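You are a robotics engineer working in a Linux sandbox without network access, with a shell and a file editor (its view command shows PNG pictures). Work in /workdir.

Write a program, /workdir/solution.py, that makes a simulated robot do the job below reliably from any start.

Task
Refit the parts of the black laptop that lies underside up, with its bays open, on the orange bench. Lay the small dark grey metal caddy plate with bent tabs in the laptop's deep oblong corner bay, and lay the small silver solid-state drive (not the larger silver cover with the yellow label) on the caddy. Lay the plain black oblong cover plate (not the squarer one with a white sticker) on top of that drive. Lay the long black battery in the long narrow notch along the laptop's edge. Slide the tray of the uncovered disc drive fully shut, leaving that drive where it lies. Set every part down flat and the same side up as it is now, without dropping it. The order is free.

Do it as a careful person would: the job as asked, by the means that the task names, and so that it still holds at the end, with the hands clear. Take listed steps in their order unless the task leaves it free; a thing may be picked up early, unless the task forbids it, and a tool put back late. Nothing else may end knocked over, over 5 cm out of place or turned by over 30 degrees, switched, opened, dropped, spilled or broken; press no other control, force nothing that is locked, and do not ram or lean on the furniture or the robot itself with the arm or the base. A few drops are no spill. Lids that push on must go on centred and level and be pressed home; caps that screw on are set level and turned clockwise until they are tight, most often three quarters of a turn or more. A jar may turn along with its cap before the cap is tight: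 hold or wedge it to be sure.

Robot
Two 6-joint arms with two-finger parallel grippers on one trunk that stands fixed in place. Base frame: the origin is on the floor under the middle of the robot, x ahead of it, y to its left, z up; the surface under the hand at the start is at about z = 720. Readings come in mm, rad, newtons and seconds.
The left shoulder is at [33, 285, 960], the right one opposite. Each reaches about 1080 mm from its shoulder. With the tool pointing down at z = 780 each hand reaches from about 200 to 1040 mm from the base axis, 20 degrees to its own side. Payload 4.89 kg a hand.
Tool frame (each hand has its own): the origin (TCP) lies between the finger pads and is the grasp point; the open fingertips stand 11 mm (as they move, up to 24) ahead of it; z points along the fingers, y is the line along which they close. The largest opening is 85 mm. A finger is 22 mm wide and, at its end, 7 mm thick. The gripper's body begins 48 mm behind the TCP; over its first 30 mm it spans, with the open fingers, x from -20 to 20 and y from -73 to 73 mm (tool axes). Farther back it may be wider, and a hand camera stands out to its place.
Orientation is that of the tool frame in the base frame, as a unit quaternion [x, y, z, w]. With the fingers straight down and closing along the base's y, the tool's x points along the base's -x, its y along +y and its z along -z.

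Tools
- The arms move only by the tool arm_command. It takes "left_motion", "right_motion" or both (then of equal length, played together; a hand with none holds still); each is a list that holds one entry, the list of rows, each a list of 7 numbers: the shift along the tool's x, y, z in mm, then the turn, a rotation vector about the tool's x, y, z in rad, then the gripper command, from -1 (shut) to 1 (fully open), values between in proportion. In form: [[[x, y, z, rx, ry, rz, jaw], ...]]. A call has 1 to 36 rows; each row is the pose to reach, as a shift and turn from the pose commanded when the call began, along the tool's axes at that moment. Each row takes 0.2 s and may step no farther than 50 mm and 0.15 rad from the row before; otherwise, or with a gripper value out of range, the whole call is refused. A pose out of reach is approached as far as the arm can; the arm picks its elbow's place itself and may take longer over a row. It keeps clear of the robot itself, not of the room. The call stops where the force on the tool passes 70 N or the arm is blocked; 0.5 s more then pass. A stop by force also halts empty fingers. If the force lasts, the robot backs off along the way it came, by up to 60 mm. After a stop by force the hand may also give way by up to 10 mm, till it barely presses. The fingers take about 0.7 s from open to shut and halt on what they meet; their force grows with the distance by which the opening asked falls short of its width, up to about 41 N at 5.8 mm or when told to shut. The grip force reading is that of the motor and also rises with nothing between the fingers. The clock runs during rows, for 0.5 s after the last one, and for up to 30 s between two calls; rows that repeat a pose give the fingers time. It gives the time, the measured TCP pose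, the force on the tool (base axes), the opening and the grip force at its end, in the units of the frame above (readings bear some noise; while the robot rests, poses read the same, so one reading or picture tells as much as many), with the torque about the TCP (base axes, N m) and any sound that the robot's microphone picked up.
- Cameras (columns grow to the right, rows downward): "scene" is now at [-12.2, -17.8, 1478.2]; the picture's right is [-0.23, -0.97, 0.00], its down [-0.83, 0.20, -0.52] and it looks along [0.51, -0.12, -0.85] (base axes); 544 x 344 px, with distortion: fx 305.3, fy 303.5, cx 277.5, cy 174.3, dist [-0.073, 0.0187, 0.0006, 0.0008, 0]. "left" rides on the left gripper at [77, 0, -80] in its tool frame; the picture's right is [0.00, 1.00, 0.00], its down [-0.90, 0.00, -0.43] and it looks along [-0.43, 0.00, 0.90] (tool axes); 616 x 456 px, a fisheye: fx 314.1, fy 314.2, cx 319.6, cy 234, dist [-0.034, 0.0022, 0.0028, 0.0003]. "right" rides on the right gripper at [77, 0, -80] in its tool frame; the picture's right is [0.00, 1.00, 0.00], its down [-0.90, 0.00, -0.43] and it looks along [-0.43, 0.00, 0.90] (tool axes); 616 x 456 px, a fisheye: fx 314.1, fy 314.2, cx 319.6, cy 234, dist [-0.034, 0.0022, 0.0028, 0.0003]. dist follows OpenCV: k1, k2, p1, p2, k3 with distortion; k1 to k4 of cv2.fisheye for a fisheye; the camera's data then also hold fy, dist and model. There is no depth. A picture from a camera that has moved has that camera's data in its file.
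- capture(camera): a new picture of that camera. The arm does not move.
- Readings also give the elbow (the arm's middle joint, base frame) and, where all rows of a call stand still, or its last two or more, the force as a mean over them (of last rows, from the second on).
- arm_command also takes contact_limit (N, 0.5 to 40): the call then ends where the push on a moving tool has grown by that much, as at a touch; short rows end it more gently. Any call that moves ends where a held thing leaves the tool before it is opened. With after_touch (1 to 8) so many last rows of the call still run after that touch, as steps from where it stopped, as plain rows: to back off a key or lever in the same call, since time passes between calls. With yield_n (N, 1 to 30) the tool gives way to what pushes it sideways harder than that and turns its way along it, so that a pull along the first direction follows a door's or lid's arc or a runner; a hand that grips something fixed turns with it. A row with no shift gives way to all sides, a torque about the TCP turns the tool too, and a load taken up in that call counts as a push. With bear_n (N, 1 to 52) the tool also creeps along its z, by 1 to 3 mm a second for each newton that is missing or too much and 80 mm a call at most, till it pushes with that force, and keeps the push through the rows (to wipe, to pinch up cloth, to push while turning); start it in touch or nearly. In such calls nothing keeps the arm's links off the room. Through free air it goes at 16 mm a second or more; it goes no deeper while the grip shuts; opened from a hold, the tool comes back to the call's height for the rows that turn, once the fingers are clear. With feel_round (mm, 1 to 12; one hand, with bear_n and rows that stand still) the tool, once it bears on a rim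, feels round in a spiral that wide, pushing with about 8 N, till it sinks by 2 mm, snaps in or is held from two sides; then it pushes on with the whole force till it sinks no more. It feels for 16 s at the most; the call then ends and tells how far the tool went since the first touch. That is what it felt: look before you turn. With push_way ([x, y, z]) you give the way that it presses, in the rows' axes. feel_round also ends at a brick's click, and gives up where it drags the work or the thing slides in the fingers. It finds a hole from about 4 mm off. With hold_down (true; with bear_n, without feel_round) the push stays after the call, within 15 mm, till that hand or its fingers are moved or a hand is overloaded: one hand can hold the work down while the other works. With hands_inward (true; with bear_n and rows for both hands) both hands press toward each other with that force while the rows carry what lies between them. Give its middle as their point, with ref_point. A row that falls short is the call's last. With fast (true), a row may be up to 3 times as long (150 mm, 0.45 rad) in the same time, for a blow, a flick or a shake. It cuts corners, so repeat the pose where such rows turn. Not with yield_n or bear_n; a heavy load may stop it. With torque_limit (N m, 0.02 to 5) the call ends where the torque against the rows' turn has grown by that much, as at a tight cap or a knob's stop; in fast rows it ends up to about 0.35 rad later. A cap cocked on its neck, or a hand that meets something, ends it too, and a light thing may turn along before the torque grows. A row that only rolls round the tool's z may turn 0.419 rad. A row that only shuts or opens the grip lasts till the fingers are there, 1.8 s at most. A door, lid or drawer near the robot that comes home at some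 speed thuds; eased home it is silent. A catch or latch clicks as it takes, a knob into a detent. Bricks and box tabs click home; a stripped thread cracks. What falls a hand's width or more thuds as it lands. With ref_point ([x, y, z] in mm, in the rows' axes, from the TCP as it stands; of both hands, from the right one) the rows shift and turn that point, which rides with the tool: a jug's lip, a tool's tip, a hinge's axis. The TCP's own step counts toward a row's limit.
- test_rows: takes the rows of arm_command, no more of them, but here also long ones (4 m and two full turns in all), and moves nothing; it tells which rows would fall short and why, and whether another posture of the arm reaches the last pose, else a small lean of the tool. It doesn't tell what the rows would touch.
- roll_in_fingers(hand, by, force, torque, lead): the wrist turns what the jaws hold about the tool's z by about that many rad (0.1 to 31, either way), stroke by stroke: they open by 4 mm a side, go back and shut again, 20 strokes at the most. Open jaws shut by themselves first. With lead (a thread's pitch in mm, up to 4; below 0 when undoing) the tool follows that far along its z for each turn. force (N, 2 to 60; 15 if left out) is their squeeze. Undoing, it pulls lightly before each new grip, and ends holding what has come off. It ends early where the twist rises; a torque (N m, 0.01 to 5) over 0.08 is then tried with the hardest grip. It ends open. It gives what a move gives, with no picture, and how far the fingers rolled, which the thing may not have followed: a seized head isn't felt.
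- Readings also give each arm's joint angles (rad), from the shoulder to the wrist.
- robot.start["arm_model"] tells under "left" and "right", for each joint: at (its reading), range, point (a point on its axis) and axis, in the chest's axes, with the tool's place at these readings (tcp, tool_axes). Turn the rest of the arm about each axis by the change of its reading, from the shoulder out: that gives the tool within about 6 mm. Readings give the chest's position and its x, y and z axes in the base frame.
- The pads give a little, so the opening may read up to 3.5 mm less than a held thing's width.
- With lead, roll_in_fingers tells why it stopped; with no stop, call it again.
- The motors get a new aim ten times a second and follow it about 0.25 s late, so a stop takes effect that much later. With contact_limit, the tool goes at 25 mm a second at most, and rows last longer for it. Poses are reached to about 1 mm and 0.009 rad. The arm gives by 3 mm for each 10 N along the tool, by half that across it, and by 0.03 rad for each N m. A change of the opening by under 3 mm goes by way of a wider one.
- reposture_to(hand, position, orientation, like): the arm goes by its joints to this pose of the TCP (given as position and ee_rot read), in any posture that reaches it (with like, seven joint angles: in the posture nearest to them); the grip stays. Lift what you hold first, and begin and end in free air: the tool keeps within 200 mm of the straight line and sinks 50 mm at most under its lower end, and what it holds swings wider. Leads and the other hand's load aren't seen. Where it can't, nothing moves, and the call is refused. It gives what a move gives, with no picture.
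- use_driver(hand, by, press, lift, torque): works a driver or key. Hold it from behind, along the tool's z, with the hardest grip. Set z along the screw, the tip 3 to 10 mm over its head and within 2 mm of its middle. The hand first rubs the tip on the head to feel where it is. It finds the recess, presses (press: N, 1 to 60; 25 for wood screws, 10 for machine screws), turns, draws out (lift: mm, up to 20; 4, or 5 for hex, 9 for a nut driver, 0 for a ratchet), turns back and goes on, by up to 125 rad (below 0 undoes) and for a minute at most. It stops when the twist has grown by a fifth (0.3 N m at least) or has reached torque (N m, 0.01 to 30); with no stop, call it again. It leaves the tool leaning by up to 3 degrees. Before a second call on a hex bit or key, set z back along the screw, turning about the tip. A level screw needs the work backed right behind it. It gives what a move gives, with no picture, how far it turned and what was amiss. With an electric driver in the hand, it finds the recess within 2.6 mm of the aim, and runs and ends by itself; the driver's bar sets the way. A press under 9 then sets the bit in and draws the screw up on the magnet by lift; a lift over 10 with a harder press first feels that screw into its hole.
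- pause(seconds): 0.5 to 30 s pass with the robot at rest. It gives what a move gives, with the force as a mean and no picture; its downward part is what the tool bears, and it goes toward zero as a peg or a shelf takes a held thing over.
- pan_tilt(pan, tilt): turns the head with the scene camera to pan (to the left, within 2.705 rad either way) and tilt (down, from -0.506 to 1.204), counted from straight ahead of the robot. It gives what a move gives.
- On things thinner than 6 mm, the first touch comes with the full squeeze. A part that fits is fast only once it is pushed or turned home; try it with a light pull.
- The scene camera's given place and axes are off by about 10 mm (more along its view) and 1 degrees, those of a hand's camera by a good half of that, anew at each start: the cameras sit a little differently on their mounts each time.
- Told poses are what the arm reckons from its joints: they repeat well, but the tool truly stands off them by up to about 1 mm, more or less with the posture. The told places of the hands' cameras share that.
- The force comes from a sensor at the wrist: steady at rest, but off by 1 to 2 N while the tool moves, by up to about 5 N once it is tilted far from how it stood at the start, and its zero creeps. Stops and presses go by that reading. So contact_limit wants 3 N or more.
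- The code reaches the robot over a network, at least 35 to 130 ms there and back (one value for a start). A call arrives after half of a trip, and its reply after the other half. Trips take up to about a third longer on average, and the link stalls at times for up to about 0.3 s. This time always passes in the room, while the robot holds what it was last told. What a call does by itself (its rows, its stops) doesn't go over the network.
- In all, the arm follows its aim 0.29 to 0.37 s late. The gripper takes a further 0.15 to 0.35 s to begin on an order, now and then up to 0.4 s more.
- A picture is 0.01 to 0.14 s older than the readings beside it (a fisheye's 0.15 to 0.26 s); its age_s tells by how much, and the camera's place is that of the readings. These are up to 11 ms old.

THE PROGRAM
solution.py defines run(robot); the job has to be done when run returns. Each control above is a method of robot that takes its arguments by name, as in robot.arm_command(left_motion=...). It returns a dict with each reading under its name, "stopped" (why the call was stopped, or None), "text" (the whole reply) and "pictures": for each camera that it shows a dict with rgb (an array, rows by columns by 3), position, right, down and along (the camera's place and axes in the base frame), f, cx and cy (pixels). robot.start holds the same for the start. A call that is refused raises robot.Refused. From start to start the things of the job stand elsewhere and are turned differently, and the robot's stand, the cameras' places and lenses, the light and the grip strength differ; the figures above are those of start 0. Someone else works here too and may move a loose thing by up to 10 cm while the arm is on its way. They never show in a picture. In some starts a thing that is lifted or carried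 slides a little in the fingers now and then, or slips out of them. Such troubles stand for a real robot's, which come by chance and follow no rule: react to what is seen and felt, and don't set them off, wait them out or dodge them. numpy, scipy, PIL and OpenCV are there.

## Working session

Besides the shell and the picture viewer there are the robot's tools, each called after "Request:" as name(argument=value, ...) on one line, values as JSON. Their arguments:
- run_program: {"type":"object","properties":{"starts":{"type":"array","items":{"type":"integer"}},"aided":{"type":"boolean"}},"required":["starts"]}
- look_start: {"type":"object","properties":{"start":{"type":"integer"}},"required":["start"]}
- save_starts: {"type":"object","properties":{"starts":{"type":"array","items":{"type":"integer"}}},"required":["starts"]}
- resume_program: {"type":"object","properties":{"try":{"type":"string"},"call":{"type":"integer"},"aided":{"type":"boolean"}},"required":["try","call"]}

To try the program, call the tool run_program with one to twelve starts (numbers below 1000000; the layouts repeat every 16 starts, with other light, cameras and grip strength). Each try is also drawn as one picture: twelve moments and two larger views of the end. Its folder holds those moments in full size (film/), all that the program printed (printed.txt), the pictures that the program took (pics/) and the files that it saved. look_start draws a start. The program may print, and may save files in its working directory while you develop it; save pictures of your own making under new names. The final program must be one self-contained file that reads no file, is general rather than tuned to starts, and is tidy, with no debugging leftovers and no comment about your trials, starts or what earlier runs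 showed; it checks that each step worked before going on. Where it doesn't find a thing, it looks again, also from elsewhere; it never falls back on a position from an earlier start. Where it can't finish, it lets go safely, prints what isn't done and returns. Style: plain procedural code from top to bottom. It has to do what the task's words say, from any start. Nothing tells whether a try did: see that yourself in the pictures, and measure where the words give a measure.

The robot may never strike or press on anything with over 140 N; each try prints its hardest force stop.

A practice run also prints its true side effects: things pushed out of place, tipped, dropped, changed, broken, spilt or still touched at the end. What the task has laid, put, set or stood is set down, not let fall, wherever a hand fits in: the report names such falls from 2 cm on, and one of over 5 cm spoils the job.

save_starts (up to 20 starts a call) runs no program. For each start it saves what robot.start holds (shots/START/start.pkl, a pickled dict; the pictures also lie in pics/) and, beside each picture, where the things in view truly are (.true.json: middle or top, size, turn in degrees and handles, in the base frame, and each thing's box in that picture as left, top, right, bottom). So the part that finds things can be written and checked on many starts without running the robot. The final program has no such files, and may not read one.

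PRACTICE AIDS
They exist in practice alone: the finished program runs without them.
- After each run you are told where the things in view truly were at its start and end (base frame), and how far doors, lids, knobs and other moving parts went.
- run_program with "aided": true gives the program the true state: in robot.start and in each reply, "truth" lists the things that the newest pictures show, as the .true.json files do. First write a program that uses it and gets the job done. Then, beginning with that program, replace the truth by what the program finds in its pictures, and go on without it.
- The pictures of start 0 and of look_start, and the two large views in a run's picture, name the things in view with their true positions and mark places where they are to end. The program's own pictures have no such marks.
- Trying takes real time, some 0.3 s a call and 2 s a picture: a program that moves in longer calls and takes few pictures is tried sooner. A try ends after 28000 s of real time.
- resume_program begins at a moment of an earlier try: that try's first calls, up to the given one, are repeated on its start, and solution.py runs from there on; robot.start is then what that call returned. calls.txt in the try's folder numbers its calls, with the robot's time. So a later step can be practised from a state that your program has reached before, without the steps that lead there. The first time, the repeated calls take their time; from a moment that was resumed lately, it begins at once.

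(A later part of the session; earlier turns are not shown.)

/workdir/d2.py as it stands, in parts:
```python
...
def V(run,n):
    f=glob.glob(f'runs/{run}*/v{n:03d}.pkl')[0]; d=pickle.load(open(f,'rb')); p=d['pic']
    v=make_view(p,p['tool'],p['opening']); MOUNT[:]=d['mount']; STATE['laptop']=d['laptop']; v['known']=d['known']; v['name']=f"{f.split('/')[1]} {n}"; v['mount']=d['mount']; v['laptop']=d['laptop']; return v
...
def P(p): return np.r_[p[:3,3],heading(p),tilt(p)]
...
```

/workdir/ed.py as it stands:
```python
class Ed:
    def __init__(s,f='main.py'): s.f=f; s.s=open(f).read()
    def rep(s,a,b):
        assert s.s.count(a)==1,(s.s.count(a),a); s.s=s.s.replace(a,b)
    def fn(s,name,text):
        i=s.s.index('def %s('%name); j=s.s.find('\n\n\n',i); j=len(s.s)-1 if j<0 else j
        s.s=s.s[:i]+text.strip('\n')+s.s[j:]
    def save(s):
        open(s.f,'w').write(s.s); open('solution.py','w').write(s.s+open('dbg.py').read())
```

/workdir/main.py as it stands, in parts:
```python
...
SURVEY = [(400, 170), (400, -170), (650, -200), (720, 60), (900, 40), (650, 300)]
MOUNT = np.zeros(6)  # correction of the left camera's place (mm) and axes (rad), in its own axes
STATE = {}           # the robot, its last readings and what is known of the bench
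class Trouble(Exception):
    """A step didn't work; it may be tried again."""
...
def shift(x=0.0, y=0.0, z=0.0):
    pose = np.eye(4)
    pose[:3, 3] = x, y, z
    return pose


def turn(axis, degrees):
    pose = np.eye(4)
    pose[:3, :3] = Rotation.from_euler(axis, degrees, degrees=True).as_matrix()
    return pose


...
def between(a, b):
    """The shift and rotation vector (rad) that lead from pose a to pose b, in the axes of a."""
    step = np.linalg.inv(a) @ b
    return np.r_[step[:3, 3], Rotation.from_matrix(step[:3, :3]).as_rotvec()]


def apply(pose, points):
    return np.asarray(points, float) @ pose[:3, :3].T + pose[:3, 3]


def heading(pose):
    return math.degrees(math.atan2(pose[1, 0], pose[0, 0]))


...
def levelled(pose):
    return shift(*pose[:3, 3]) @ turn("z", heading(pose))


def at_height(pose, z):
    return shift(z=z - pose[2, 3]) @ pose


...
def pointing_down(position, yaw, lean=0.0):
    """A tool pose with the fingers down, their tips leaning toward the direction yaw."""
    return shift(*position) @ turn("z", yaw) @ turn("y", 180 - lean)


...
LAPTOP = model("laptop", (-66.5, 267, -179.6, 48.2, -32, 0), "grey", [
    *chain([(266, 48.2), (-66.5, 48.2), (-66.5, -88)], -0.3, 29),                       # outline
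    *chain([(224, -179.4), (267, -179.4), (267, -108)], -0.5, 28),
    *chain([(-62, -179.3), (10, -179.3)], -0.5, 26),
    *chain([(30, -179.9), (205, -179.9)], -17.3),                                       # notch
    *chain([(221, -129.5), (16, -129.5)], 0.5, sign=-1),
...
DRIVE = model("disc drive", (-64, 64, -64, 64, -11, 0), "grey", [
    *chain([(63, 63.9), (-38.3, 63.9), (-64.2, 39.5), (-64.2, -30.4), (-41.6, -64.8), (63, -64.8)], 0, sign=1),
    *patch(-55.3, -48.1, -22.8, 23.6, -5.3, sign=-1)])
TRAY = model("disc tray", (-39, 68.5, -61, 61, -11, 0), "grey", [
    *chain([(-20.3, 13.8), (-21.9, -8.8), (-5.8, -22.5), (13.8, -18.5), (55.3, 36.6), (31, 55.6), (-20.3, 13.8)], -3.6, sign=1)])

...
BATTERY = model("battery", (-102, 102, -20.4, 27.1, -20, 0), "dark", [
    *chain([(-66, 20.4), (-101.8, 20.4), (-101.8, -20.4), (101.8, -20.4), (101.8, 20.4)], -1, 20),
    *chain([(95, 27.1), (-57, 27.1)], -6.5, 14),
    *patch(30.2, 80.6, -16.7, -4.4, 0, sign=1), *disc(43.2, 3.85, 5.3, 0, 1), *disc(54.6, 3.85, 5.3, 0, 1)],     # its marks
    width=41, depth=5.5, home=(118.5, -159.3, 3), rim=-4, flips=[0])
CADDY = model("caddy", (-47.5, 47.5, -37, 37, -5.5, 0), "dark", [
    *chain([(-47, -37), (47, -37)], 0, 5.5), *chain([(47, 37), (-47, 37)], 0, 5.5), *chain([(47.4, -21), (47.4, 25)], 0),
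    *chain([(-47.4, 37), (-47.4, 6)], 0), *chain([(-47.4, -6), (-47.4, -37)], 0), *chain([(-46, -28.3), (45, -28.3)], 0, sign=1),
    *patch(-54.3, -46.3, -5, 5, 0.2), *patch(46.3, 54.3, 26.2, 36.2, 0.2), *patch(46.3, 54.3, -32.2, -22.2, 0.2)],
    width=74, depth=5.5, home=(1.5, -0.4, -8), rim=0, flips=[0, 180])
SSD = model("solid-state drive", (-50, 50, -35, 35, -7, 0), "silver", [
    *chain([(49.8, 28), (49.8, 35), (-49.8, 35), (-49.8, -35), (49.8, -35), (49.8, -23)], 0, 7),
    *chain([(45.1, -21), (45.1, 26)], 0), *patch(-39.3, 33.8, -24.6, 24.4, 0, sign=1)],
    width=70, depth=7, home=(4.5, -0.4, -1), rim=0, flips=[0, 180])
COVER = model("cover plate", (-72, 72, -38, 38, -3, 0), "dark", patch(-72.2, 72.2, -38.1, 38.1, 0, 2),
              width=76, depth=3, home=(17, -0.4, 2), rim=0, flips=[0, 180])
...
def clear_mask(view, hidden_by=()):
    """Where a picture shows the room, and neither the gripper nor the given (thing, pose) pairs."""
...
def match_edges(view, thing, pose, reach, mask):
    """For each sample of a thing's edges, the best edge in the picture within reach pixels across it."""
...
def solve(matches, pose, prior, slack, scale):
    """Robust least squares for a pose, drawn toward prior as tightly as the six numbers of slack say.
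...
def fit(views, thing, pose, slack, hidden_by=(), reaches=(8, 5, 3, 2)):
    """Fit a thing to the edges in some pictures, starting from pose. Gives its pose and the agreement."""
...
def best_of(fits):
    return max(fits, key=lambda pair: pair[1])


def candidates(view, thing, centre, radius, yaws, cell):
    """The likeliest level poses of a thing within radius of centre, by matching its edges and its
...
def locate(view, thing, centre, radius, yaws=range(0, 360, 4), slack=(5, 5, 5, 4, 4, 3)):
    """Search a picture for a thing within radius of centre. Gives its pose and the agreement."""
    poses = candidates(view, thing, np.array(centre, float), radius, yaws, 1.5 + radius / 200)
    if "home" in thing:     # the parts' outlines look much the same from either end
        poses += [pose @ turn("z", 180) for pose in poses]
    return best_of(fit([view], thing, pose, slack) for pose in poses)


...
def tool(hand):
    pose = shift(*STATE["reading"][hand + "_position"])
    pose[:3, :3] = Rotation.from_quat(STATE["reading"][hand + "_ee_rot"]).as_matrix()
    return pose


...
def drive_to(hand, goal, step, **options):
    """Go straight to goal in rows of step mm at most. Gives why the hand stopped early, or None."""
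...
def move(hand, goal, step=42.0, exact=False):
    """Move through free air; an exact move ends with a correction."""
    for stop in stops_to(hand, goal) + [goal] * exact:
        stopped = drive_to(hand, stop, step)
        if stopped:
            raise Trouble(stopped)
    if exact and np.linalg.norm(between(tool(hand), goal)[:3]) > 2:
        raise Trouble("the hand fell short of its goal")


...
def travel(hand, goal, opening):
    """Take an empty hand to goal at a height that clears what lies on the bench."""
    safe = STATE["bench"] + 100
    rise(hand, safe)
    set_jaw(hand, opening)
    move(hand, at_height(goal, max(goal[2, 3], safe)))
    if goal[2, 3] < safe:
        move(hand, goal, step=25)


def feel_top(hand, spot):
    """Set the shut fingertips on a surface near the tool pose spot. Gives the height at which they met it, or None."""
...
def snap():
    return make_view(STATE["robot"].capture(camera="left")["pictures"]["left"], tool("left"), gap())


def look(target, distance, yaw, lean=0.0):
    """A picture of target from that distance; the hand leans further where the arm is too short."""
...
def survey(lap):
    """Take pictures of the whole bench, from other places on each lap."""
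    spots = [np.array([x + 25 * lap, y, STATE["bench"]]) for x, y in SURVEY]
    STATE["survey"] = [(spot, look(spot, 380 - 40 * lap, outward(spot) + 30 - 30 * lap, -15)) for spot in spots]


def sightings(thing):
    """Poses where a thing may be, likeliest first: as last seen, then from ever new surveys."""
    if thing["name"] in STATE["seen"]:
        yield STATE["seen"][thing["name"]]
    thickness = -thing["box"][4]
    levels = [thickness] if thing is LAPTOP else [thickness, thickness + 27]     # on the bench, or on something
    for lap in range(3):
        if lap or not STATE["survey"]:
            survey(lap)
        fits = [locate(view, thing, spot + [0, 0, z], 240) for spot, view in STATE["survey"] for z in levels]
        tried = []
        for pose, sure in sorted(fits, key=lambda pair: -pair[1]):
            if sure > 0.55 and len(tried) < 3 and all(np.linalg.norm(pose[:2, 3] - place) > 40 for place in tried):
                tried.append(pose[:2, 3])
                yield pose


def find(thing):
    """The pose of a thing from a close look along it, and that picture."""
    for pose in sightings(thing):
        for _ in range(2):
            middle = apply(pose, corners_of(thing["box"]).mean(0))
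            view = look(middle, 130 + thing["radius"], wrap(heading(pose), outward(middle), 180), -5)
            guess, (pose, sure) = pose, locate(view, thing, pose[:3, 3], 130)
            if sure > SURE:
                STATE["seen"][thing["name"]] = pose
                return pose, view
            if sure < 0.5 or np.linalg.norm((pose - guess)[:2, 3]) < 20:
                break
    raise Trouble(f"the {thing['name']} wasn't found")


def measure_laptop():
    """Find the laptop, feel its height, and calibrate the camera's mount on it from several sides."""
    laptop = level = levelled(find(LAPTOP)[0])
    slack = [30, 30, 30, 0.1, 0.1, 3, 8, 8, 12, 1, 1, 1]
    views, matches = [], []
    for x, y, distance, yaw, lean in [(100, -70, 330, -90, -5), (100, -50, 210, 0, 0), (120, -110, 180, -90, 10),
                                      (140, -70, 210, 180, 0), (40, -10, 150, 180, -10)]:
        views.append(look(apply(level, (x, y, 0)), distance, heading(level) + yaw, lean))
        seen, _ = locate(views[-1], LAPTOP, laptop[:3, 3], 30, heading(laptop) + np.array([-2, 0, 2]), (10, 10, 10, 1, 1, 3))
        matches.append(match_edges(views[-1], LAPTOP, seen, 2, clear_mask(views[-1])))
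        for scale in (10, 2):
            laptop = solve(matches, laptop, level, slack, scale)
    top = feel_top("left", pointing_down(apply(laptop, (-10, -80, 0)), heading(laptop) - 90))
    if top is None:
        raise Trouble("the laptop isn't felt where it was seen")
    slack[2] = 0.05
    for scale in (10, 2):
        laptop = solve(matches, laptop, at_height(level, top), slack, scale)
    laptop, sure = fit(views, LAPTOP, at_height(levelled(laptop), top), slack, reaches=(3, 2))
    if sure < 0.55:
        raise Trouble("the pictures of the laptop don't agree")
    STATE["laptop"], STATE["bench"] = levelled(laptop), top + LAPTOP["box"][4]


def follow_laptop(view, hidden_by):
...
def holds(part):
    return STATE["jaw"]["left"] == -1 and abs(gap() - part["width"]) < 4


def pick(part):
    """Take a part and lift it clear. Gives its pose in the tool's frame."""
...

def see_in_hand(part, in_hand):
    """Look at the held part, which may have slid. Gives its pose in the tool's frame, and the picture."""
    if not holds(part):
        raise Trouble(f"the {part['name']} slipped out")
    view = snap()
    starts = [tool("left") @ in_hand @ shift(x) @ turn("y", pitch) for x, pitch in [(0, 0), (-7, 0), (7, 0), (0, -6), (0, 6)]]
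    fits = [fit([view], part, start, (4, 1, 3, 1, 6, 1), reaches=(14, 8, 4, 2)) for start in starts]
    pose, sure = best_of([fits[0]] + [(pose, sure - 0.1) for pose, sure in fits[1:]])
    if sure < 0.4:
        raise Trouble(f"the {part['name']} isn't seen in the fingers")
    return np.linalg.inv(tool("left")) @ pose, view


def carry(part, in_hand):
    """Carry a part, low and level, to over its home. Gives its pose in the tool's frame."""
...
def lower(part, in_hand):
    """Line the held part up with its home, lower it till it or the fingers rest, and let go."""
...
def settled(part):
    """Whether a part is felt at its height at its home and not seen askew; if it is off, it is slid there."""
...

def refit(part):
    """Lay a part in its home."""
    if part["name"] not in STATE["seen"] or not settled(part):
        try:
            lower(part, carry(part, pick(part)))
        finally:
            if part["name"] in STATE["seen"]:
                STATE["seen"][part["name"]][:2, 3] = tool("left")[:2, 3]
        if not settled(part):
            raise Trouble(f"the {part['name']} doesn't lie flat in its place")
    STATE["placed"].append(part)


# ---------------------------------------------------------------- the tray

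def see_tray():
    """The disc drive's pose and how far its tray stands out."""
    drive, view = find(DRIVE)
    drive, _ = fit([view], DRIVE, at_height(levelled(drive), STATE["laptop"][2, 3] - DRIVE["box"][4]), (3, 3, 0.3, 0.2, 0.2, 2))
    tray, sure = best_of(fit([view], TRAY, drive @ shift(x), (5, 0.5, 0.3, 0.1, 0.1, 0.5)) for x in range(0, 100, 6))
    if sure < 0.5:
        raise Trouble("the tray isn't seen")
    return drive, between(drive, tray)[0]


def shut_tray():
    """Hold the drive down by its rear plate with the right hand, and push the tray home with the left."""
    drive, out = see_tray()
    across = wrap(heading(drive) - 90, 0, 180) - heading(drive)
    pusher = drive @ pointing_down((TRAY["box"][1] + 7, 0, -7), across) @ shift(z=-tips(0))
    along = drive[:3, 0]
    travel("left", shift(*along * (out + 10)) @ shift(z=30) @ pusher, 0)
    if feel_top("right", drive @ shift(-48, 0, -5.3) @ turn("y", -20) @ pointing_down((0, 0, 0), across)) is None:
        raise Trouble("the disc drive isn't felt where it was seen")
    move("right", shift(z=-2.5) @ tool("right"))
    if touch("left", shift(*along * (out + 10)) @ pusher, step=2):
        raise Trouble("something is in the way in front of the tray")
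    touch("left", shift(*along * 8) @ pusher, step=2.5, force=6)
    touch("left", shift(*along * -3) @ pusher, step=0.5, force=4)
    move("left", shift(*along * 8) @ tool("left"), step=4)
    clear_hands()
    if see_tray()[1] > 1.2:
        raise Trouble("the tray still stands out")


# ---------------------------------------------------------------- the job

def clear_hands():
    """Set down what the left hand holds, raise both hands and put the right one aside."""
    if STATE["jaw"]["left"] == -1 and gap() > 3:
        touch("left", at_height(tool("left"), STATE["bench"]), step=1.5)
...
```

```bash
cd /workdir; python - <<'E'
from ed import *
e=Ed()
e.fn('see_in_hand','''
def see_in_hand(part, in_hand):
    """Look whether the held part has slid. Gives its pose in the tool's frame, and the picture."""
    if not holds(part):
        raise Trouble(f"the {part['name']} slipped out")
    view, pose, slack = snap(), tool("left") @ in_hand, (4, 1, 3, 1, 6, 1)
    slid, sure = best_of(fit([view], part, pose @ shift(x) @ turn("y", pitch), slack, reaches=(reach, 7, 4, 2))
                         for x, pitch in [(0, 0), (-7, 0), (7, 0), (0, -6), (0, 6)] for reach in (7, 14))
    pose, _ = best_of([(pose, 0.5), fit([view], part, pose, slack, reaches=(4, 3, 2)), (slid, sure - 0.1)])
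    return np.linalg.inv(tool("left")) @ pose, view
''')
e.rep('''        stopped = drive_to(hand, stop, step)
        if stopped:
''','''        stopped = drive_to(hand, stop, step)
        if stopped and "left the tool" in stopped and STATE["jaw"][hand] > -1:
            stopped = drive_to(hand, stop, step)    # open fingers that spring back read as a loss
        if stopped:
''')
e.fn('measure_laptop','''
def measure_laptop():
    """Find the laptop, feel its height, and calibrate the camera's mount on it from several sides."""
    laptop = level = levelled(find(LAPTOP)[0])
    slack = [30, 30, 30, 0.1, 0.1, 3, 8, 8, 12, 1, 1, 1]
    matches = []
    for x, y, distance, yaw, lean in [(100, -70, 330, -90, -5), (100, -50, 210, 0, 0), (120, -110, 180, -90, 10),
                                      (140, -70, 210, 180, 0), (40, -10, 150, 180, -10)]:
        view = look(apply(level, (x, y, 0)), distance, heading(level) + yaw, lean)
        seen, sure = locate(view, LAPTOP, laptop[:3, 3], 30, heading(laptop) + np.array([-2, 0, 2]), (10, 10, 10, 1, 1, 3))
        if sure > 0.6:
            matches.append(match_edges(view, LAPTOP, seen, 2, clear_mask(view)))
            for scale in (10, 2):
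                laptop = solve(matches, laptop, level, slack, scale)
    if len(matches) < 4:
        raise Trouble("the laptop isn't seen clearly")
    top = feel_top("left", pointing_down(apply(laptop, (-10, -80, 0)), heading(laptop) - 90))
    if top is None:
        raise Trouble("the laptop isn't felt where it was seen")
    slack[2] = 0.05
    for scale in (10, 2):
        laptop = solve(matches, laptop, at_height(level, top), slack, scale)
    STATE["laptop"], STATE["bench"] = levelled(laptop), top + LAPTOP["box"][4]
''')
e.save()
E
cat > t24.py <<'E'
from d2 import *
import time,re
TH={'disk caddy':CADDY,'service cover':COVER,'laptop battery':BATTERY,'solid-state drive':SSD,'disc drive':DRIVE}
for R in ('008_start24','009_start25','009_start28','009_start31'):
    m=V(R,14)['mount']; K=V(R,12)['known']; print(R)
    for name,th in TH.items():
        c=np.array(K[name][0]); out=[]
        for n,(x,y) in enumerate(SURVEY,1):
            v=V(R,n); MOUNT[:]=m
            for z in (-th['box'][4],-th['box'][4]+27):
                if max(abs(c[0]-x),abs(c[1]-y))>240: continue
                cs=candidates(v,th,np.array([x,y,720+z]),240,range(0,360,4),2.7)
                rank=[i for i,p in enumerate(cs) if np.linalg.norm(p[:2,3]-c[:2])<25]
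                p,q=locate(v,th,[x,y,720+z],240)
                out.append('%d%s:%s %s%.2f'%(n,'^' if z>25 else '_',rank[:1],'T' if np.linalg.norm(p[:2,3]-c[:2])<8 else 'f',q))
        print('  ',name[:10].ljust(10),*out)
E
time python t24.py
```

```text
008_start24
   disk caddy 1_:[0] T0.70 1^:[0] T0.64 2_:[0] T0.93 2^:[0] f0.64
   service co 2_:[0] T0.82 2^:[1] f0.82 3_:[0] T0.96 3^:[0] T0.94
   laptop bat 1_:[0] T0.90 1^:[0] T0.76 2_:[0] T0.92 2^:[0] T0.80 3_:[] f0.46 3^:[] f0.48
   solid-stat 4_:[0] T0.89 4^:[0] T0.89 5_:[0] T0.85 5^:[0] T0.87
   disc drive 4_:[] f0.62 4^:[0] T0.81 5_:[] f0.43 5^:[] f0.27 6_:[] f0.55 6^:[0] T0.81
009_start25
   disk caddy 1_:[0] T0.88 1^:[0] T0.81
   service co 2_:[0] T0.96 2^:[1] f0.73
   laptop bat 1_:[0] T0.95 1^:[0] T0.85 2_:[0] T0.85 2^:[0] T0.54
   solid-stat 4_:[0] T0.88 4^:[0] T0.89 5_:[0] T0.80 5^:[0] T0.84
   disc drive 4_:[] f0.59 4^:[1] T0.82 5_:[] f0.47 5^:[] f0.41 6_:[] f0.62 6^:[0] T0.83
009_start28
   disk caddy 1_:[0] T0.92 1^:[0] T0.73 6_:[0] T0.92 6^:[0] f0.78
   service co 2_:[0] T0.95 2^:[0] T0.80
   laptop bat 1_:[0] T0.79 1^:[2] T0.66 2_:[0] T0.79 2^:[0] f0.44 3_:[1] T0.78 3^:[] f0.47
   solid-stat 5_:[0] f0.76 5^:[0] T0.71
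   disc drive 4_:[] f0.46 4^:[2] T0.93 5_:[2] T0.82 5^:[1] T0.84 6_:[] f0.40 6^:[] f0.53
009_start31
   disk caddy 1_:[0] T0.90 1^:[0] T0.81
   service co 2_:[0] T0.96 2^:[0] T0.81
   laptop bat 1_:[0] T0.89 1^:[0] f0.47 2_:[0] T0.93 2^:[0] T0.68 3_:[0] T0.87 3^:[0] T0.62
   solid-stat 4_:[1] T0.68 4^:[0] T0.90 5_:[0] f0.87 5^:[0] T0.87
   disc drive 4_:[] f0.54 4^:[0] T0.79 5_:[] f0.30 5^:[] f0.50 6_:[] f0.39 6^:[0] T0.74
real	1m37.346s
user	1m37.246s
sys	0m0.220s
```

```bash
cd /workdir; cat > t25.py <<'E'
from d2 import *
for R in ('008_start24','009_start25','009_start28','009_start31'):
    m=V(R,14)['mount']; K=V(R,12)['known']; out=[]
    c=apply(pose(*K['disc drive'][0],95),(60,0,0))
    for n,(x,y) in enumerate(SURVEY,1):
        v=V(R,n); MOUNT[:]=m
        for z in (11,40):
            cs=candidates(v,TRAY,np.array([x,y,720+z]),240,range(0,360,4),2.7)
            rank=[i for i,p in enumerate(cs) if np.linalg.norm(p[:2,3]-c[:2])<25]
            p,q=best_of(fit([v],TRAY,p,(5,5,5,4,4,3)) for p in cs)
            out.append('%d%s:%s%s%.2f'%(n,'^' if z>25 else '_',rank[:1],'T' if np.linalg.norm(p[:2,3]-c[:2])<8 else 'f',q))
    print(R,*out)
for R,ns in (('008_start24',(13,14)),('009_start25',(13,14,15,16,17)),('009_start28',(13,14))):
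    for n in ns:
        v=V(R,n); c=v['known']['disc tray'][0]
        cs=candidates(v,TRAY,np.array([c[0]+20,c[1]-30,760]),130,range(0,360,4),2.15)
        print(R,n,[(P(p)[[0,1,3]].round().astype(int).tolist(),round(float(q),2)) for p,q in (fit([v],TRAY,p,(5,5,5,4,4,3)) for p in cs)])
E
time python t25.py
```

```text
008_start24 1_:[]f0.43 1^:[]f0.37 2_:[]f0.36 2^:[]f0.30 3_:[]f0.39 3^:[]f0.38 4_:[0]T0.65 4^:[0]T0.91 5_:[]f0.30 5^:[2]T0.92 6_:[0]T0.40 6^:[0]T0.91
009_start25 1_:[]f0.45 1^:[]f0.40 2_:[]f0.36 2^:[]f0.32 3_:[]f0.30 3^:[]f0.28 4_:[0]T0.58 4^:[0]T0.91 5_:[]f0.34 5^:[2]T0.91 6_:[0]T0.40 6^:[0]T0.91
009_start28 1_:[]f0.41 1^:[]f0.37 2_:[]f0.29 2^:[]f0.29 3_:[]f0.28 3^:[]f0.30 4_:[0]f0.76 4^:[0]T0.92 5_:[1]f0.75 5^:[0]T0.92 6_:[0]T0.53 6^:[0]T0.92
009_start31 1_:[]f0.45 1^:[]f0.36 2_:[]f0.38 2^:[]f0.29 3_:[]f0.29 3^:[]f0.41 4_:[0]T0.60 4^:[0]T0.92 5_:[]f0.29 5^:[0]T0.91 6_:[0]T0.53 6^:[0]T0.92
008_start24 13 [([654, 169, 96], 0.9), ([646, 177, 95], 0.36), ([620, 194, -79], 0.27), ([650, 210, -37], 0.34)]
008_start24 14 [([659, 106, 96], 0.9), ([620, 145, -98], 0.39), ([627, 133, -89], 0.32), ([617, 131, -71], 0.28)]
009_start25 13 [([654, 169, 96], 0.89), ([621, 195, -84], 0.29), ([647, 174, 96], 0.42), ([645, 159, 85], 0.31)]
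009_start25 14 [([660, 108, 95], 0.9), ([623, 146, -97], 0.35), ([628, 136, -95], 0.32), ([650, 113, 96], 0.39)]
009_start25 15 [([660, 108, 95], 0.89), ([623, 147, -97], 0.27), ([627, 136, -92], 0.28), ([651, 113, 97], 0.46)]
009_start25 16 [([660, 108, 96], 0.9), ([627, 135, -93], 0.29), ([623, 146, -97], 0.35), ([648, 115, 97], 0.34)]
009_start25 17 [([660, 108, 95], 0.87), ([623, 146, -97], 0.32), ([627, 136, -92], 0.3), ([650, 113, 96], 0.36)]
009_start28 13 [([704, 219, 95], 0.88), ([670, 246, -84], 0.29), ([697, 224, 95], 0.4), ([707, 217, 96], 0.38)]
009_start28 14 [([710, 159, 95], 0.89), ([673, 196, -97], 0.32), ([675, 183, -78], 0.34), ([700, 164, 97], 0.41)]
real	0m31.862s
user	0m31.920s
sys	0m0.116s
```

```bash
cd /workdir; python - <<'E'
from ed import *
e=Ed()
e.rep('''[(-20.3, 13.8), (-21.9, -8.8), (-5.8, -22.5), (13.8, -18.5), (55.3, 36.6), (31, 55.6), (-20.3, 13.8)]''','''[(-19.8, 14.2), (-21.4, -8.4), (-5.3, -22.1), (14.3, -18.1), (55.8, 37), (31.5, 56), (-19.8, 14.2)]''')
e.fn('sightings','''
def search(view, thing, place, radius):
    """Search a picture for a thing that lies near place, on the bench or on something else there."""
    return best_of(locate(view, thing, (*place[:2], STATE["bench"] - thing["box"][4] + lift), radius) for lift in (0, 29))


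def sightings(thing):
    """Poses where a thing may be, likeliest first: as last seen, then from ever new surveys."""
    if thing["name"] in STATE["seen"]:
        yield STATE["seen"][thing["name"]]
    for lap in range(3):
        if lap or not STATE["survey"]:
            survey(lap)
        tried = []
        for pose, sure in sorted((search(view, thing, spot, 240) for spot, view in STATE["survey"]), key=lambda pair: -pair[1]):
            if sure > 0.6 and all(np.linalg.norm(pose[:2, 3] - place) > 40 for place in tried):
                tried.append(pose[:2, 3])
                yield pose
''')
e.rep('130 + thing["radius"], wrap','150 + thing["radius"], wrap')
e.rep('locate(view, thing, pose[:3, 3], 130)','search(view, thing, pose[:3, 3], 130)')
e.rep('safe = STATE["bench"] + 100','safe = STATE["bench"] + 115')
e.fn('see_tray','''
def see_tray():
    """The disc drive's pose and how far its tray stands out."""
    tray, view = find(TRAY)
    tray, _ = fit([view], TRAY, at_height(levelled(tray), STATE["laptop"][2, 3] - DRIVE["box"][4]), (3, 3, 0.3, 0.2, 0.2, 2))
    drive, sure = best_of(fit([view], DRIVE, tray @ shift(-x), (5, 1, 0.3, 0.1, 0.1, 1)) for x in range(0, 100, 6))
    if sure < 0.6:
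        raise Trouble("the disc drive isn't seen round its tray")
    return drive, between(drive, tray)[0]
''')
e.rep('''def shut_tray():
    """Hold the drive down by its rear plate with the right hand, and push the tray home with the left."""
    drive, out = see_tray()
''','''def push_tray(drive, out):
    """Hold the drive down by its rear plate with the right hand, and push the tray home with the left."""
''')
e.rep('''    clear_hands()
    if see_tray()[1] > 1.2:
        raise Trouble("the tray still stands out")
''','''    clear_hands()


def shut_tray():
    drive, out = see_tray()
    if out > 1:
        push_tray(drive, out)
        if see_tray()[1] > 1:
            raise Trouble("the tray still stands out")
''')
e.fn('refit','''
def refit(part):
    """Lay a part in its home, unless an earlier go has left it there."""
    last = STATE["seen"].get(part["name"])
    near_home = last is not None and np.linalg.norm(last[:2, 3] - apply(STATE["laptop"], part["home"])[:2]) < 50
    if not (near_home and settled(part)):
        in_hand = pick(part)
        try:
            lower(part, carry(part, in_hand))
        finally:
            STATE["seen"][part["name"]] = at_height(levelled(tool("left") @ in_hand), STATE["laptop"][2, 3])
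        if not settled(part):
            raise Trouble(f"the {part['name']} doesn't lie flat in its place")
    STATE["placed"].append(part)
''')
e.save()
E
python -c "import solution"
```

```text
(no output)
```

Request:
run_program(starts=[31,32,33,34,35,36], aided=true)

```text
start 31: the program ran to its end; ended at 350 s after 244 calls; force stops 0; side effects: none; picture: runs/010_start31/film.png
truly, at the start (base frame, mm): disk caddy middle [268.0, 274.0, 720.0], turned -177.0 degrees; laptop disk bay top [640.0, -74.0, 739.0], turned -85.0 degrees; solid-state drive middle [948.0, 83.0, 747.0], turned -103.0 degrees; laptop battery middle [454.0, -20.0, 730.0], turned -85.0 degrees; laptop battery bay top [783.0, 56.0, 735.0], turned -85.0 degrees; service cover middle [375.0, -284.0, 721.0], turned -121.0 degrees; disc tray middle [653.0, 189.0, 756.0], slid to 60.0 (shut 0.0, open 95.0); prying pick middle [679.0, -306.0, 745.0], turned -91.0 degrees; flat screwdriver middle [715.0, -171.0, 729.0], turned 11.0 degrees; mains tester middle [672.0, -161.0, 727.0], turned 5.0 degrees; screw case middle [635.0, -319.0, 750.0], turned -91.0 degrees; driver bit middle [590.0, -312.0, 747.0], turned -87.0 degrees; barrel plug middle [829.0, -234.0, 726.0], turned -163.0 degrees; red meter plug middle [601.0, 366.0, 758.0], turned -102.0 degrees; zero knob middle [654.0, 358.0, 755.0], turned to -0.0 degrees (shut -90.0, open 90.0); hair dryer cord middle [543.0, -203.0, 726.0]
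truly, at the end (base frame, mm): disk caddy middle [268.0, 274.0, 720.0], turned -177.0 degrees; laptop disk bay top [640.0, -74.0, 739.0], turned -85.0 degrees; solid-state drive middle [948.0, 83.0, 747.0], turned -103.0 degrees; laptop battery middle [785.0, 56.0, 745.0], turned 95.0 degrees; laptop battery bay top [783.0, 56.0, 735.0], turned -85.0 degrees; service cover middle [375.0, -284.0, 721.0], turned -121.0 degrees; disc tray middle [659.0, 128.0, 756.0], slid to 0.0 (shut 0.0, open 95.0); drive cover middle [350.0, 400.0, 723.0], turned -90.0 degrees; test lead middle [557.0, 375.0, 730.0]; network plug middle [553.0, 406.0, 724.0], turned -137.0 degrees; red meter plug middle [601.0, 366.0, 758.0], turned -102.0 degrees; clear case lid middle [633.0, -400.0, 756.0], turned to 180.0 degrees (shut 0.0, open 180.0); tweezer arm middle [686.0, -414.0, 745.0], turned to -0.0 degrees (shut 0.0, open 3.0); solder coil middle [671.0, -417.0, 746.0], turned -90.0 degrees; eraser middle [638.0, -424.0, 746.0], turned -111.0 degrees; rosin lump middle [642.0, -393.0, 744.0], turned -90.0 degrees
truly, parts that move: disc tray slides from 0 (shut) to 95 (open) mm: 60 at the start, 0 to 60 on the way, 0 at the end; zero knob turns from -90 (shut) to 90 (open) degrees: -0 at the start, -0 to -0 on the way, -0 at the end; laser sled slides from 0 (shut) to 16 (open) mm: 0 at the start, 0 to 0 on the way, 0 at the end; range dial turns from 0 (shut) to 330 (open) degrees: -0 at the start, -0 to -0 on the way, -0 at the end; drive spindle turns from 0 (shut) to 360 (open) degrees: -0 at the start, -0 to -0 on the way, -0 at the end; clear case lid turns from 0 (shut) to 180 (open) degrees: 180 at the start, 180 to 180 on the way, 180 at the end; tweezer arm turns from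 0 (shut) to 3 (open) degrees: -0 at the start, -0 to -0 on the way, -0 at the end; near memory clip turns from 0 (shut) to 4 (open) degrees: 0 at the start, 0 to 0 on the way, 0 at the end
Trouble: the hand fell short of its goal
Trouble: the hand fell short of its goal
Trouble: the hand fell short of its goal
Trouble: the hand fell short of its goal
Trouble: the hand fell short of its goal
Not done: the caddy isn't in place; the solid-state drive isn't in place; the cover plate isn't in place
robot time 350.1 calls 244 real 380

start 32: the program ran to its end; ended at 499 s after 267 calls; force stops 0; side effects: none; picture: runs/010_start32/film.png
truly, at the start (base frame, mm): disk caddy middle [266.0, 9.0, 720.0], turned 3.0 degrees; laptop disk bay top [640.0, -74.0, 739.0], turned -85.0 degrees; solid-state drive middle [948.0, 83.0, 747.0], turned -103.0 degrees; laptop battery middle [416.0, -76.0, 730.0], turned 98.0 degrees; laptop battery bay top [783.0, 56.0, 735.0], turned -85.0 degrees; service cover middle [344.0, -287.0, 721.0], turned 160.0 degrees; disc tray middle [653.0, 189.0, 756.0], slid to 60.0 (shut 0.0, open 95.0); red meter plug middle [601.0, 366.0, 758.0], turned -102.0 degrees; laser sled middle [626.0, 197.0, 760.0], slid to 0.0 (shut 0.0, open 16.0); zero knob middle [654.0, 358.0, 755.0], turned to -0.0 degrees (shut -90.0, open 90.0); drive spindle middle [655.0, 172.0, 760.0], turned to -0.0 degrees (shut 0.0, open 360.0); test lead middle [557.0, 375.0, 730.0]; range dial middle [637.0, 402.0, 756.0], turned to -0.0 degrees (shut 0.0, open 330.0); black meter plug middle [618.0, 446.0, 758.0], turned -102.0 degrees; network plug middle [553.0, 406.0, 724.0], turned -137.0 degrees; test lead middle [657.0, 414.0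, 748.0]
truly, at the end (base frame, mm): laptop disk bay top [640.0, -74.0, 739.0], turned -85.0 degrees; laptop battery middle [785.0, 56.0, 745.0], turned 95.0 degrees; laptop battery bay top [783.0, 56.0, 735.0], turned -85.0 degrees; service cover middle [639.0, -58.0, 753.0], turned -175.0 degrees; disc tray middle [659.0, 128.0, 756.0], slid to 0.0 (shut 0.0, open 95.0); near memory clip middle [667.0, 12.0, 748.0], turned to 0.0 degrees (shut 0.0, open 4.0); memory module middle [701.0, 20.0, 746.0], turned -85.0 degrees; opened laptop middle [696.0, 31.0, 740.0], turned -85.0 degrees; mains tester middle [672.0, -161.0, 727.0], turned 5.0 degrees; far memory clip middle [736.0, 18.0, 748.0], turned to 0.0 degrees (shut 0.0, open 4.0); black laptop lid middle [695.0, 31.0, 723.0], turned to -0.0 degrees (shut 0.0, open 125.0); flat screwdriver middle [715.0, -171.0, 729.0], turned 11.0 degrees; disc drive middle [661.0, 108.0, 758.0], turned -85.0 degrees; drive spindle middle [660.0, 110.0, 760.0], turned to 0.0 degrees (shut 0.0, open 360.0); hair dryer cord middle [543.0, -203.0, 726.0]; laser sled middle [632.0, 136.0, 760.0], slid to 0.0 (shut 0.0, open 16.0)
truly, parts that move: disc tray slides from 0 (shut) to 95 (open) mm: 60 at the start, 0 to 60 on the way, 0 at the end; laser sled slides from 0 (shut) to 16 (open) mm: 0 at the start, 0 to 0 on the way, 0 at the end; zero knob turns from -90 (shut) to 90 (open) degrees: -0 at the start, -0 to -0 on the way, -0 at the end; drive spindle turns from 0 (shut) to 360 (open) degrees: -0 at the start, -0 to -0 on the way, 0 at the end; range dial turns from 0 (shut) to 330 (open) degrees: -0 at the start, -0 to -0 on the way, -0 at the end; clear case lid turns from 0 (shut) to 180 (open) degrees: 180 at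 the start, 180 to 180 on the way, 180 at the end; tweezer arm turns from 0 (shut) to 3 (open) degrees: -0 at the start, -0 to -0 on the way, -0 at the end; near memory clip turns from 0 (shut) to 4 (open) degrees: 0 at the start, 0 to 0 on the way, 0 at the end
Trouble: the cover plate doesn't go in
All parts are in place and the tray is shut.
robot time 498.7 calls 267 real 507

start 33: the program ran to its end; ended at 475 s after 243 calls; force stops 0; side effects: none; picture: runs/010_start33/film.png
truly, at the start (base frame, mm): disk caddy middle [274.0, 15.0, 723.0], turned -127.0 degrees; laptop disk bay top [590.0, -124.0, 739.0], turned -85.0 degrees; solid-state drive middle [898.0, 33.0, 747.0], turned -103.0 degrees; laptop battery middle [380.0, -63.0, 730.0], turned -90.0 degrees; laptop battery bay top [733.0, 6.0, 735.0], turned -85.0 degrees; service cover middle [375.0, -348.0, 721.0], turned -60.0 degrees; disc tray middle [603.0, 139.0, 756.0], slid to 60.0 (shut 0.0, open 95.0); red meter plug middle [551.0, 316.0, 758.0], turned -102.0 degrees; zero knob middle [604.0, 308.0, 755.0], turned to -0.0 degrees (shut -90.0, open 90.0); range dial middle [587.0, 352.0, 756.0], turned to -0.0 degrees (shut 0.0, open 330.0); screw case middle [585.0, -369.0, 750.0], turned -91.0 degrees; driver bit middle [540.0, -362.0, 747.0], turned -87.0 degrees; prying pick middle [629.0, -356.0, 745.0], turned -91.0 degrees; black meter plug middle [568.0, 396.0, 758.0], turned -102.0 degrees; laser sled middle [576.0, 147.0, 760.0], slid to 0.0 (shut 0.0, open 16.0); test lead middle [607.0, 364.0, 748.0]
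truly, at the end (base frame, mm): laptop disk bay top [590.0, -124.0, 739.0], turned -85.0 degrees; laptop battery middle [734.0, 5.0, 745.0], turned 95.0 degrees; laptop battery bay top [733.0, 6.0, 735.0], turned -85.0 degrees; service cover middle [588.0, -108.0, 753.0], turned 5.0 degrees; disc tray middle [609.0, 78.0, 756.0], slid to 0.0 (shut 0.0, open 95.0); near memory clip middle [617.0, -38.0, 748.0], turned to 0.0 degrees (shut 0.0, open 4.0); memory module middle [651.0, -30.0, 746.0], turned -85.0 degrees; opened laptop middle [646.0, -19.0, 740.0], turned -85.0 degrees; mains tester middle [622.0, -211.0, 727.0], turned 5.0 degrees; far memory clip middle [686.0, -32.0, 748.0], turned to 0.0 degrees (shut 0.0, open 4.0); black laptop lid middle [645.0, -19.0, 723.0], turned to -0.0 degrees (shut 0.0, open 125.0); flat screwdriver middle [665.0, -221.0, 729.0], turned 11.0 degrees; disc drive middle [610.0, 58.0, 758.0], turned -85.0 degrees; drive spindle middle [610.0, 60.0, 760.0], turned to -0.0 degrees (shut 0.0, open 360.0); hair dryer cord middle [493.0, -253.0, 726.0]; laser sled middle [582.0, 86.0, 760.0], slid to 0.0 (shut 0.0, open 16.0)
truly, parts that move: disc tray slides from 0 (shut) to 95 (open) mm: 60 at the start, 0 to 60 on the way, 0 at the end; zero knob turns from -90 (shut) to 90 (open) degrees: -0 at the start, -0 to -0 on the way, -0 at the end; range dial turns from 0 (shut) to 330 (open) degrees: -0 at the start, -0 to -0 on the way, -0 at the end; laser sled slides from 0 (shut) to 16 (open) mm: 0 at the start, 0 to 0 on the way, 0 at the end; drive spindle turns from 0 (shut) to 360 (open) degrees: -0 at the start, -0 to -0 on the way, -0 at the end; near memory clip turns from 0 (shut) to 4 (open) degrees: 0 at the start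, 0 to 0 on the way, 0 at the end; clear case lid turns from 0 (shut) to 180 (open) degrees: 180 at the start, 180 to 180 on the way, 180 at the end; tweezer arm turns from 0 (shut) to 3 (open) degrees: -0 at the start, -0 to -0 on the way, -0 at the end
All parts are in place and the tray is shut.
robot time 474.6 calls 243 real 479

start 34: the program ran to its end; ended at 557 s after 290 calls; force stops 0; side effects: none; picture: runs/010_start34/film.png
truly, at the start (base frame, mm): disk caddy middle [350.0, 262.0, 723.0], turned -89.0 degrees; laptop disk bay top [640.0, -74.0, 739.0], turned -85.0 degrees; solid-state drive middle [948.0, 83.0, 747.0], turned -103.0 degrees; laptop battery middle [399.0, -225.0, 730.0], turned -93.0 degrees; laptop battery bay top [783.0, 56.0, 735.0], turned -85.0 degrees; service cover middle [286.0, -199.0, 721.0], turned 152.0 degrees; disc tray middle [653.0, 189.0, 756.0], slid to 60.0 (shut 0.0, open 95.0); hair dryer cord middle [543.0, -203.0, 726.0]; laser sled middle [626.0, 197.0, 760.0], slid to 0.0 (shut 0.0, open 16.0); driver bit middle [590.0, -312.0, 747.0], turned -87.0 degrees; red meter plug middle [601.0, 366.0, 758.0], turned -102.0 degrees; drive spindle middle [655.0, 172.0, 760.0], turned to -0.0 degrees (shut 0.0, open 360.0); zero knob middle [654.0, 358.0, 755.0], turned to -0.0 degrees (shut -90.0, open 90.0); screw case middle [635.0, -319.0, 750.0], turned -91.0 degrees; range dial middle [637.0, 402.0, 756.0], turned to -0.0 degrees (shut 0.0, open 330.0); flat screwdriver middle [715.0, -171.0, 729.0], turned 11.0 degrees
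truly, at the end (base frame, mm): laptop disk bay top [640.0, -74.0, 739.0], turned -85.0 degrees; laptop battery middle [785.0, 56.0, 745.0], turned 95.0 degrees; laptop battery bay top [783.0, 56.0, 735.0], turned -85.0 degrees; service cover middle [638.0, -58.0, 753.0], turned -175.0 degrees; disc tray middle [658.0, 129.0, 756.0], slid to 0.0 (shut 0.0, open 95.0); near memory clip middle [667.0, 12.0, 748.0], turned to 0.0 degrees (shut 0.0, open 4.0); memory module middle [701.0, 20.0, 746.0], turned -85.0 degrees; opened laptop middle [696.0, 31.0, 740.0], turned -85.0 degrees; mains tester middle [672.0, -161.0, 727.0], turned 5.0 degrees; far memory clip middle [736.0, 18.0, 748.0], turned to 0.0 degrees (shut 0.0, open 4.0); black laptop lid middle [695.0, 31.0, 723.0], turned to -0.0 degrees (shut 0.0, open 125.0); flat screwdriver middle [715.0, -171.0, 729.0], turned 11.0 degrees; disc drive middle [660.0, 109.0, 758.0], turned -85.0 degrees; drive spindle middle [660.0, 111.0, 760.0], turned to -0.0 degrees (shut 0.0, open 360.0); hair dryer cord middle [543.0, -203.0, 726.0]; laser sled middle [631.0, 137.0, 760.0], slid to 0.0 (shut 0.0, open 16.0)
truly, parts that move: disc tray slides from 0 (shut) to 95 (open) mm: 60 at the start, 0 to 60 on the way, 0 at the end; laser sled slides from 0 (shut) to 16 (open) mm: 0 at the start, 0 to 0 on the way, 0 at the end; drive spindle turns from 0 (shut) to 360 (open) degrees: -0 at the start, -0 to -0 on the way, -0 at the end; zero knob turns from -90 (shut) to 90 (open) degrees: -0 at the start, -0 to -0 on the way, -0 at the end; range dial turns from 0 (shut) to 330 (open) degrees: -0 at the start, -0 to -0 on the way, -0 at the end; clear case lid turns from 0 (shut) to 180 (open) degrees: 180 at the start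, 180 to 180 on the way, 180 at the end; tweezer arm turns from 0 (shut) to 3 (open) degrees: -0 at the start, -0 to -0 on the way, -0 at the end; near memory clip turns from 0 (shut) to 4 (open) degrees: 0 at the start, 0 to 0 on the way, 0 at the end
All parts are in place and the tray is shut.
robot time 556.7 calls 290 real 539

start 35: the program ran to its end; ended at 462 s after 243 calls; force stops 0; side effects: none; picture: runs/010_start35/film.png
truly, at the start (base frame, mm): disk caddy middle [311.0, 162.0, 723.0], turned 142.0 degrees; laptop disk bay top [640.0, -124.0, 739.0], turned -85.0 degrees; solid-state drive middle [948.0, 33.0, 747.0], turned -103.0 degrees; laptop battery middle [382.0, -120.0, 730.0], turned -176.0 degrees; laptop battery bay top [783.0, 6.0, 735.0], turned -85.0 degrees; service cover middle [309.0, -298.0, 721.0], turned 102.0 degrees; disc tray middle [653.0, 139.0, 756.0], slid to 60.0 (shut 0.0, open 95.0); red meter plug middle [601.0, 316.0, 758.0], turned -102.0 degrees; screw case middle [635.0, -369.0, 750.0], turned -91.0 degrees; prying pick middle [679.0, -356.0, 745.0], turned -91.0 degrees; driver bit middle [590.0, -362.0, 747.0], turned -87.0 degrees; flat screwdriver middle [715.0, -221.0, 729.0], turned 11.0 degrees; zero knob middle [654.0, 308.0, 755.0], turned to -0.0 degrees (shut -90.0, open 90.0); range dial middle [637.0, 352.0, 756.0], turned to -0.0 degrees (shut 0.0, open 330.0); test lead middle [557.0, 325.0, 730.0]; mains tester middle [672.0, -211.0, 727.0], turned 5.0 degrees
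truly, at the end (base frame, mm): laptop disk bay top [640.0, -124.0, 739.0], turned -85.0 degrees; laptop battery middle [784.0, 6.0, 745.0], turned 95.0 degrees; laptop battery bay top [783.0, 6.0, 735.0], turned -85.0 degrees; service cover middle [638.0, -108.0, 753.0], turned 5.0 degrees; disc tray middle [659.0, 78.0, 756.0], slid to 0.0 (shut 0.0, open 95.0); near memory clip middle [667.0, -38.0, 748.0], turned to 0.0 degrees (shut 0.0, open 4.0); memory module middle [701.0, -30.0, 746.0], turned -85.0 degrees; opened laptop middle [696.0, -19.0, 740.0], turned -85.0 degrees; mains tester middle [672.0, -211.0, 727.0], turned 5.0 degrees; far memory clip middle [736.0, -32.0, 748.0], turned to 0.0 degrees (shut 0.0, open 4.0); black laptop lid middle [695.0, -19.0, 723.0], turned to -0.0 degrees (shut 0.0, open 125.0); flat screwdriver middle [715.0, -221.0, 729.0], turned 11.0 degrees; disc drive middle [660.0, 59.0, 758.0], turned -85.0 degrees; drive spindle middle [660.0, 61.0, 760.0], turned to 0.0 degrees (shut 0.0, open 360.0); hair dryer cord middle [543.0, -253.0, 726.0]; laser sled middle [632.0, 86.0, 760.0], slid to 0.0 (shut 0.0, open 16.0)
truly, parts that move: disc tray slides from 0 (shut) to 95 (open) mm: 60 at the start, 0 to 60 on the way, 0 at the end; zero knob turns from -90 (shut) to 90 (open) degrees: -0 at the start, -0 to -0 on the way, -0 at the end; range dial turns from 0 (shut) to 330 (open) degrees: -0 at the start, -0 to -0 on the way, -0 at the end; laser sled slides from 0 (shut) to 16 (open) mm: 0 at the start, 0 to 0 on the way, 0 at the end; drive spindle turns from 0 (shut) to 360 (open) degrees: -0 at the start, -0 to -0 on the way, 0 at the end; clear case lid turns from 0 (shut) to 180 (open) degrees: 180 at the start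, 180 to 180 on the way, 180 at the end; tweezer arm turns from 0 (shut) to 3 (open) degrees: -0 at the start, -0 to -0 on the way, -0 at the end; near memory clip turns from 0 (shut) to 4 (open) degrees: 0 at the start, 0 to 0 on the way, 0 at the end
All parts are in place and the tray is shut.
robot time 462.4 calls 243 real 485

start 36: the program ran to its end; ended at 496 s after 250 calls; force stops 0; side effects: none; picture: runs/010_start36/film.png
truly, at the start (base frame, mm): disk caddy middle [276.0, 124.0, 723.0], turned 5.0 degrees; laptop disk bay top [590.0, -74.0, 739.0], turned -85.0 degrees; solid-state drive middle [898.0, 83.0, 747.0], turned -103.0 degrees; laptop battery middle [366.0, -146.0, 730.0], turned -49.0 degrees; laptop battery bay top [733.0, 56.0, 735.0], turned -85.0 degrees; service cover middle [345.0, -319.0, 721.0], turned 86.0 degrees; disc tray middle [603.0, 189.0, 756.0], slid to 60.0 (shut 0.0, open 95.0); laser sled middle [576.0, 197.0, 760.0], slid to 0.0 (shut 0.0, open 16.0); drive spindle middle [605.0, 172.0, 760.0], turned to -0.0 degrees (shut 0.0, open 360.0); red meter plug middle [551.0, 366.0, 758.0], turned -102.0 degrees; disc drive middle [610.0, 110.0, 758.0], turned -85.0 degrees; zero knob middle [604.0, 358.0, 755.0], turned to -0.0 degrees (shut -90.0, open 90.0); test lead middle [507.0, 375.0, 730.0]; range dial middle [587.0, 402.0, 756.0], turned to -0.0 degrees (shut 0.0, open 330.0); prying pick middle [629.0, -306.0, 745.0], turned -91.0 degrees; screw case middle [585.0, -319.0, 750.0], turned -91.0 degrees
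truly, at the end (base frame, mm): laptop disk bay top [590.0, -74.0, 739.0], turned -85.0 degrees; laptop battery middle [735.0, 56.0, 745.0], turned 95.0 degrees; laptop battery bay top [733.0, 56.0, 735.0], turned -85.0 degrees; service cover middle [588.0, -59.0, 753.0], turned 5.0 degrees; disc tray middle [609.0, 128.0, 756.0], slid to 0.0 (shut 0.0, open 95.0); near memory clip middle [617.0, 12.0, 748.0], turned to 0.0 degrees (shut 0.0, open 4.0); memory module middle [651.0, 20.0, 746.0], turned -85.0 degrees; opened laptop middle [646.0, 31.0, 740.0], turned -85.0 degrees; far memory clip middle [686.0, 18.0, 748.0], turned to 0.0 degrees (shut 0.0, open 4.0); mains tester middle [622.0, -161.0, 727.0], turned 5.0 degrees; black laptop lid middle [645.0, 31.0, 723.0], turned to -0.0 degrees (shut 0.0, open 125.0); flat screwdriver middle [665.0, -171.0, 729.0], turned 11.0 degrees; disc drive middle [610.0, 109.0, 758.0], turned -85.0 degrees; drive spindle middle [610.0, 111.0, 760.0], turned to -0.0 degrees (shut 0.0, open 360.0); hair dryer cord middle [493.0, -203.0, 726.0]; laser sled middle [582.0, 136.0, 760.0], slid to 0.0 (shut 0.0, open 16.0)
truly, parts that move: disc tray slides from 0 (shut) to 95 (open) mm: 60 at the start, 0 to 60 on the way, 0 at the end; laser sled slides from 0 (shut) to 16 (open) mm: 0 at the start, 0 to 0 on the way, 0 at the end; drive spindle turns from 0 (shut) to 360 (open) degrees: -0 at the start, -0 to -0 on the way, -0 at the end; zero knob turns from -90 (shut) to 90 (open) degrees: -0 at the start, -0 to -0 on the way, -0 at the end; range dial turns from 0 (shut) to 330 (open) degrees: -0 at the start, -0 to -0 on the way, -0 at the end; near memory clip turns from 0 (shut) to 4 (open) degrees: 0 at the start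, 0 to 0 on the way, 0 at the end; tweezer arm turns from 0 (shut) to 3 (open) degrees: -0 at the start, -0 to -0 on the way, -0 at the end; clear case lid turns from 0 (shut) to 180 (open) degrees: 180 at the start, 180 to 180 on the way, 180 at the end
All parts are in place and the tray is shut.
robot time 495.6 calls 250 real 474
```

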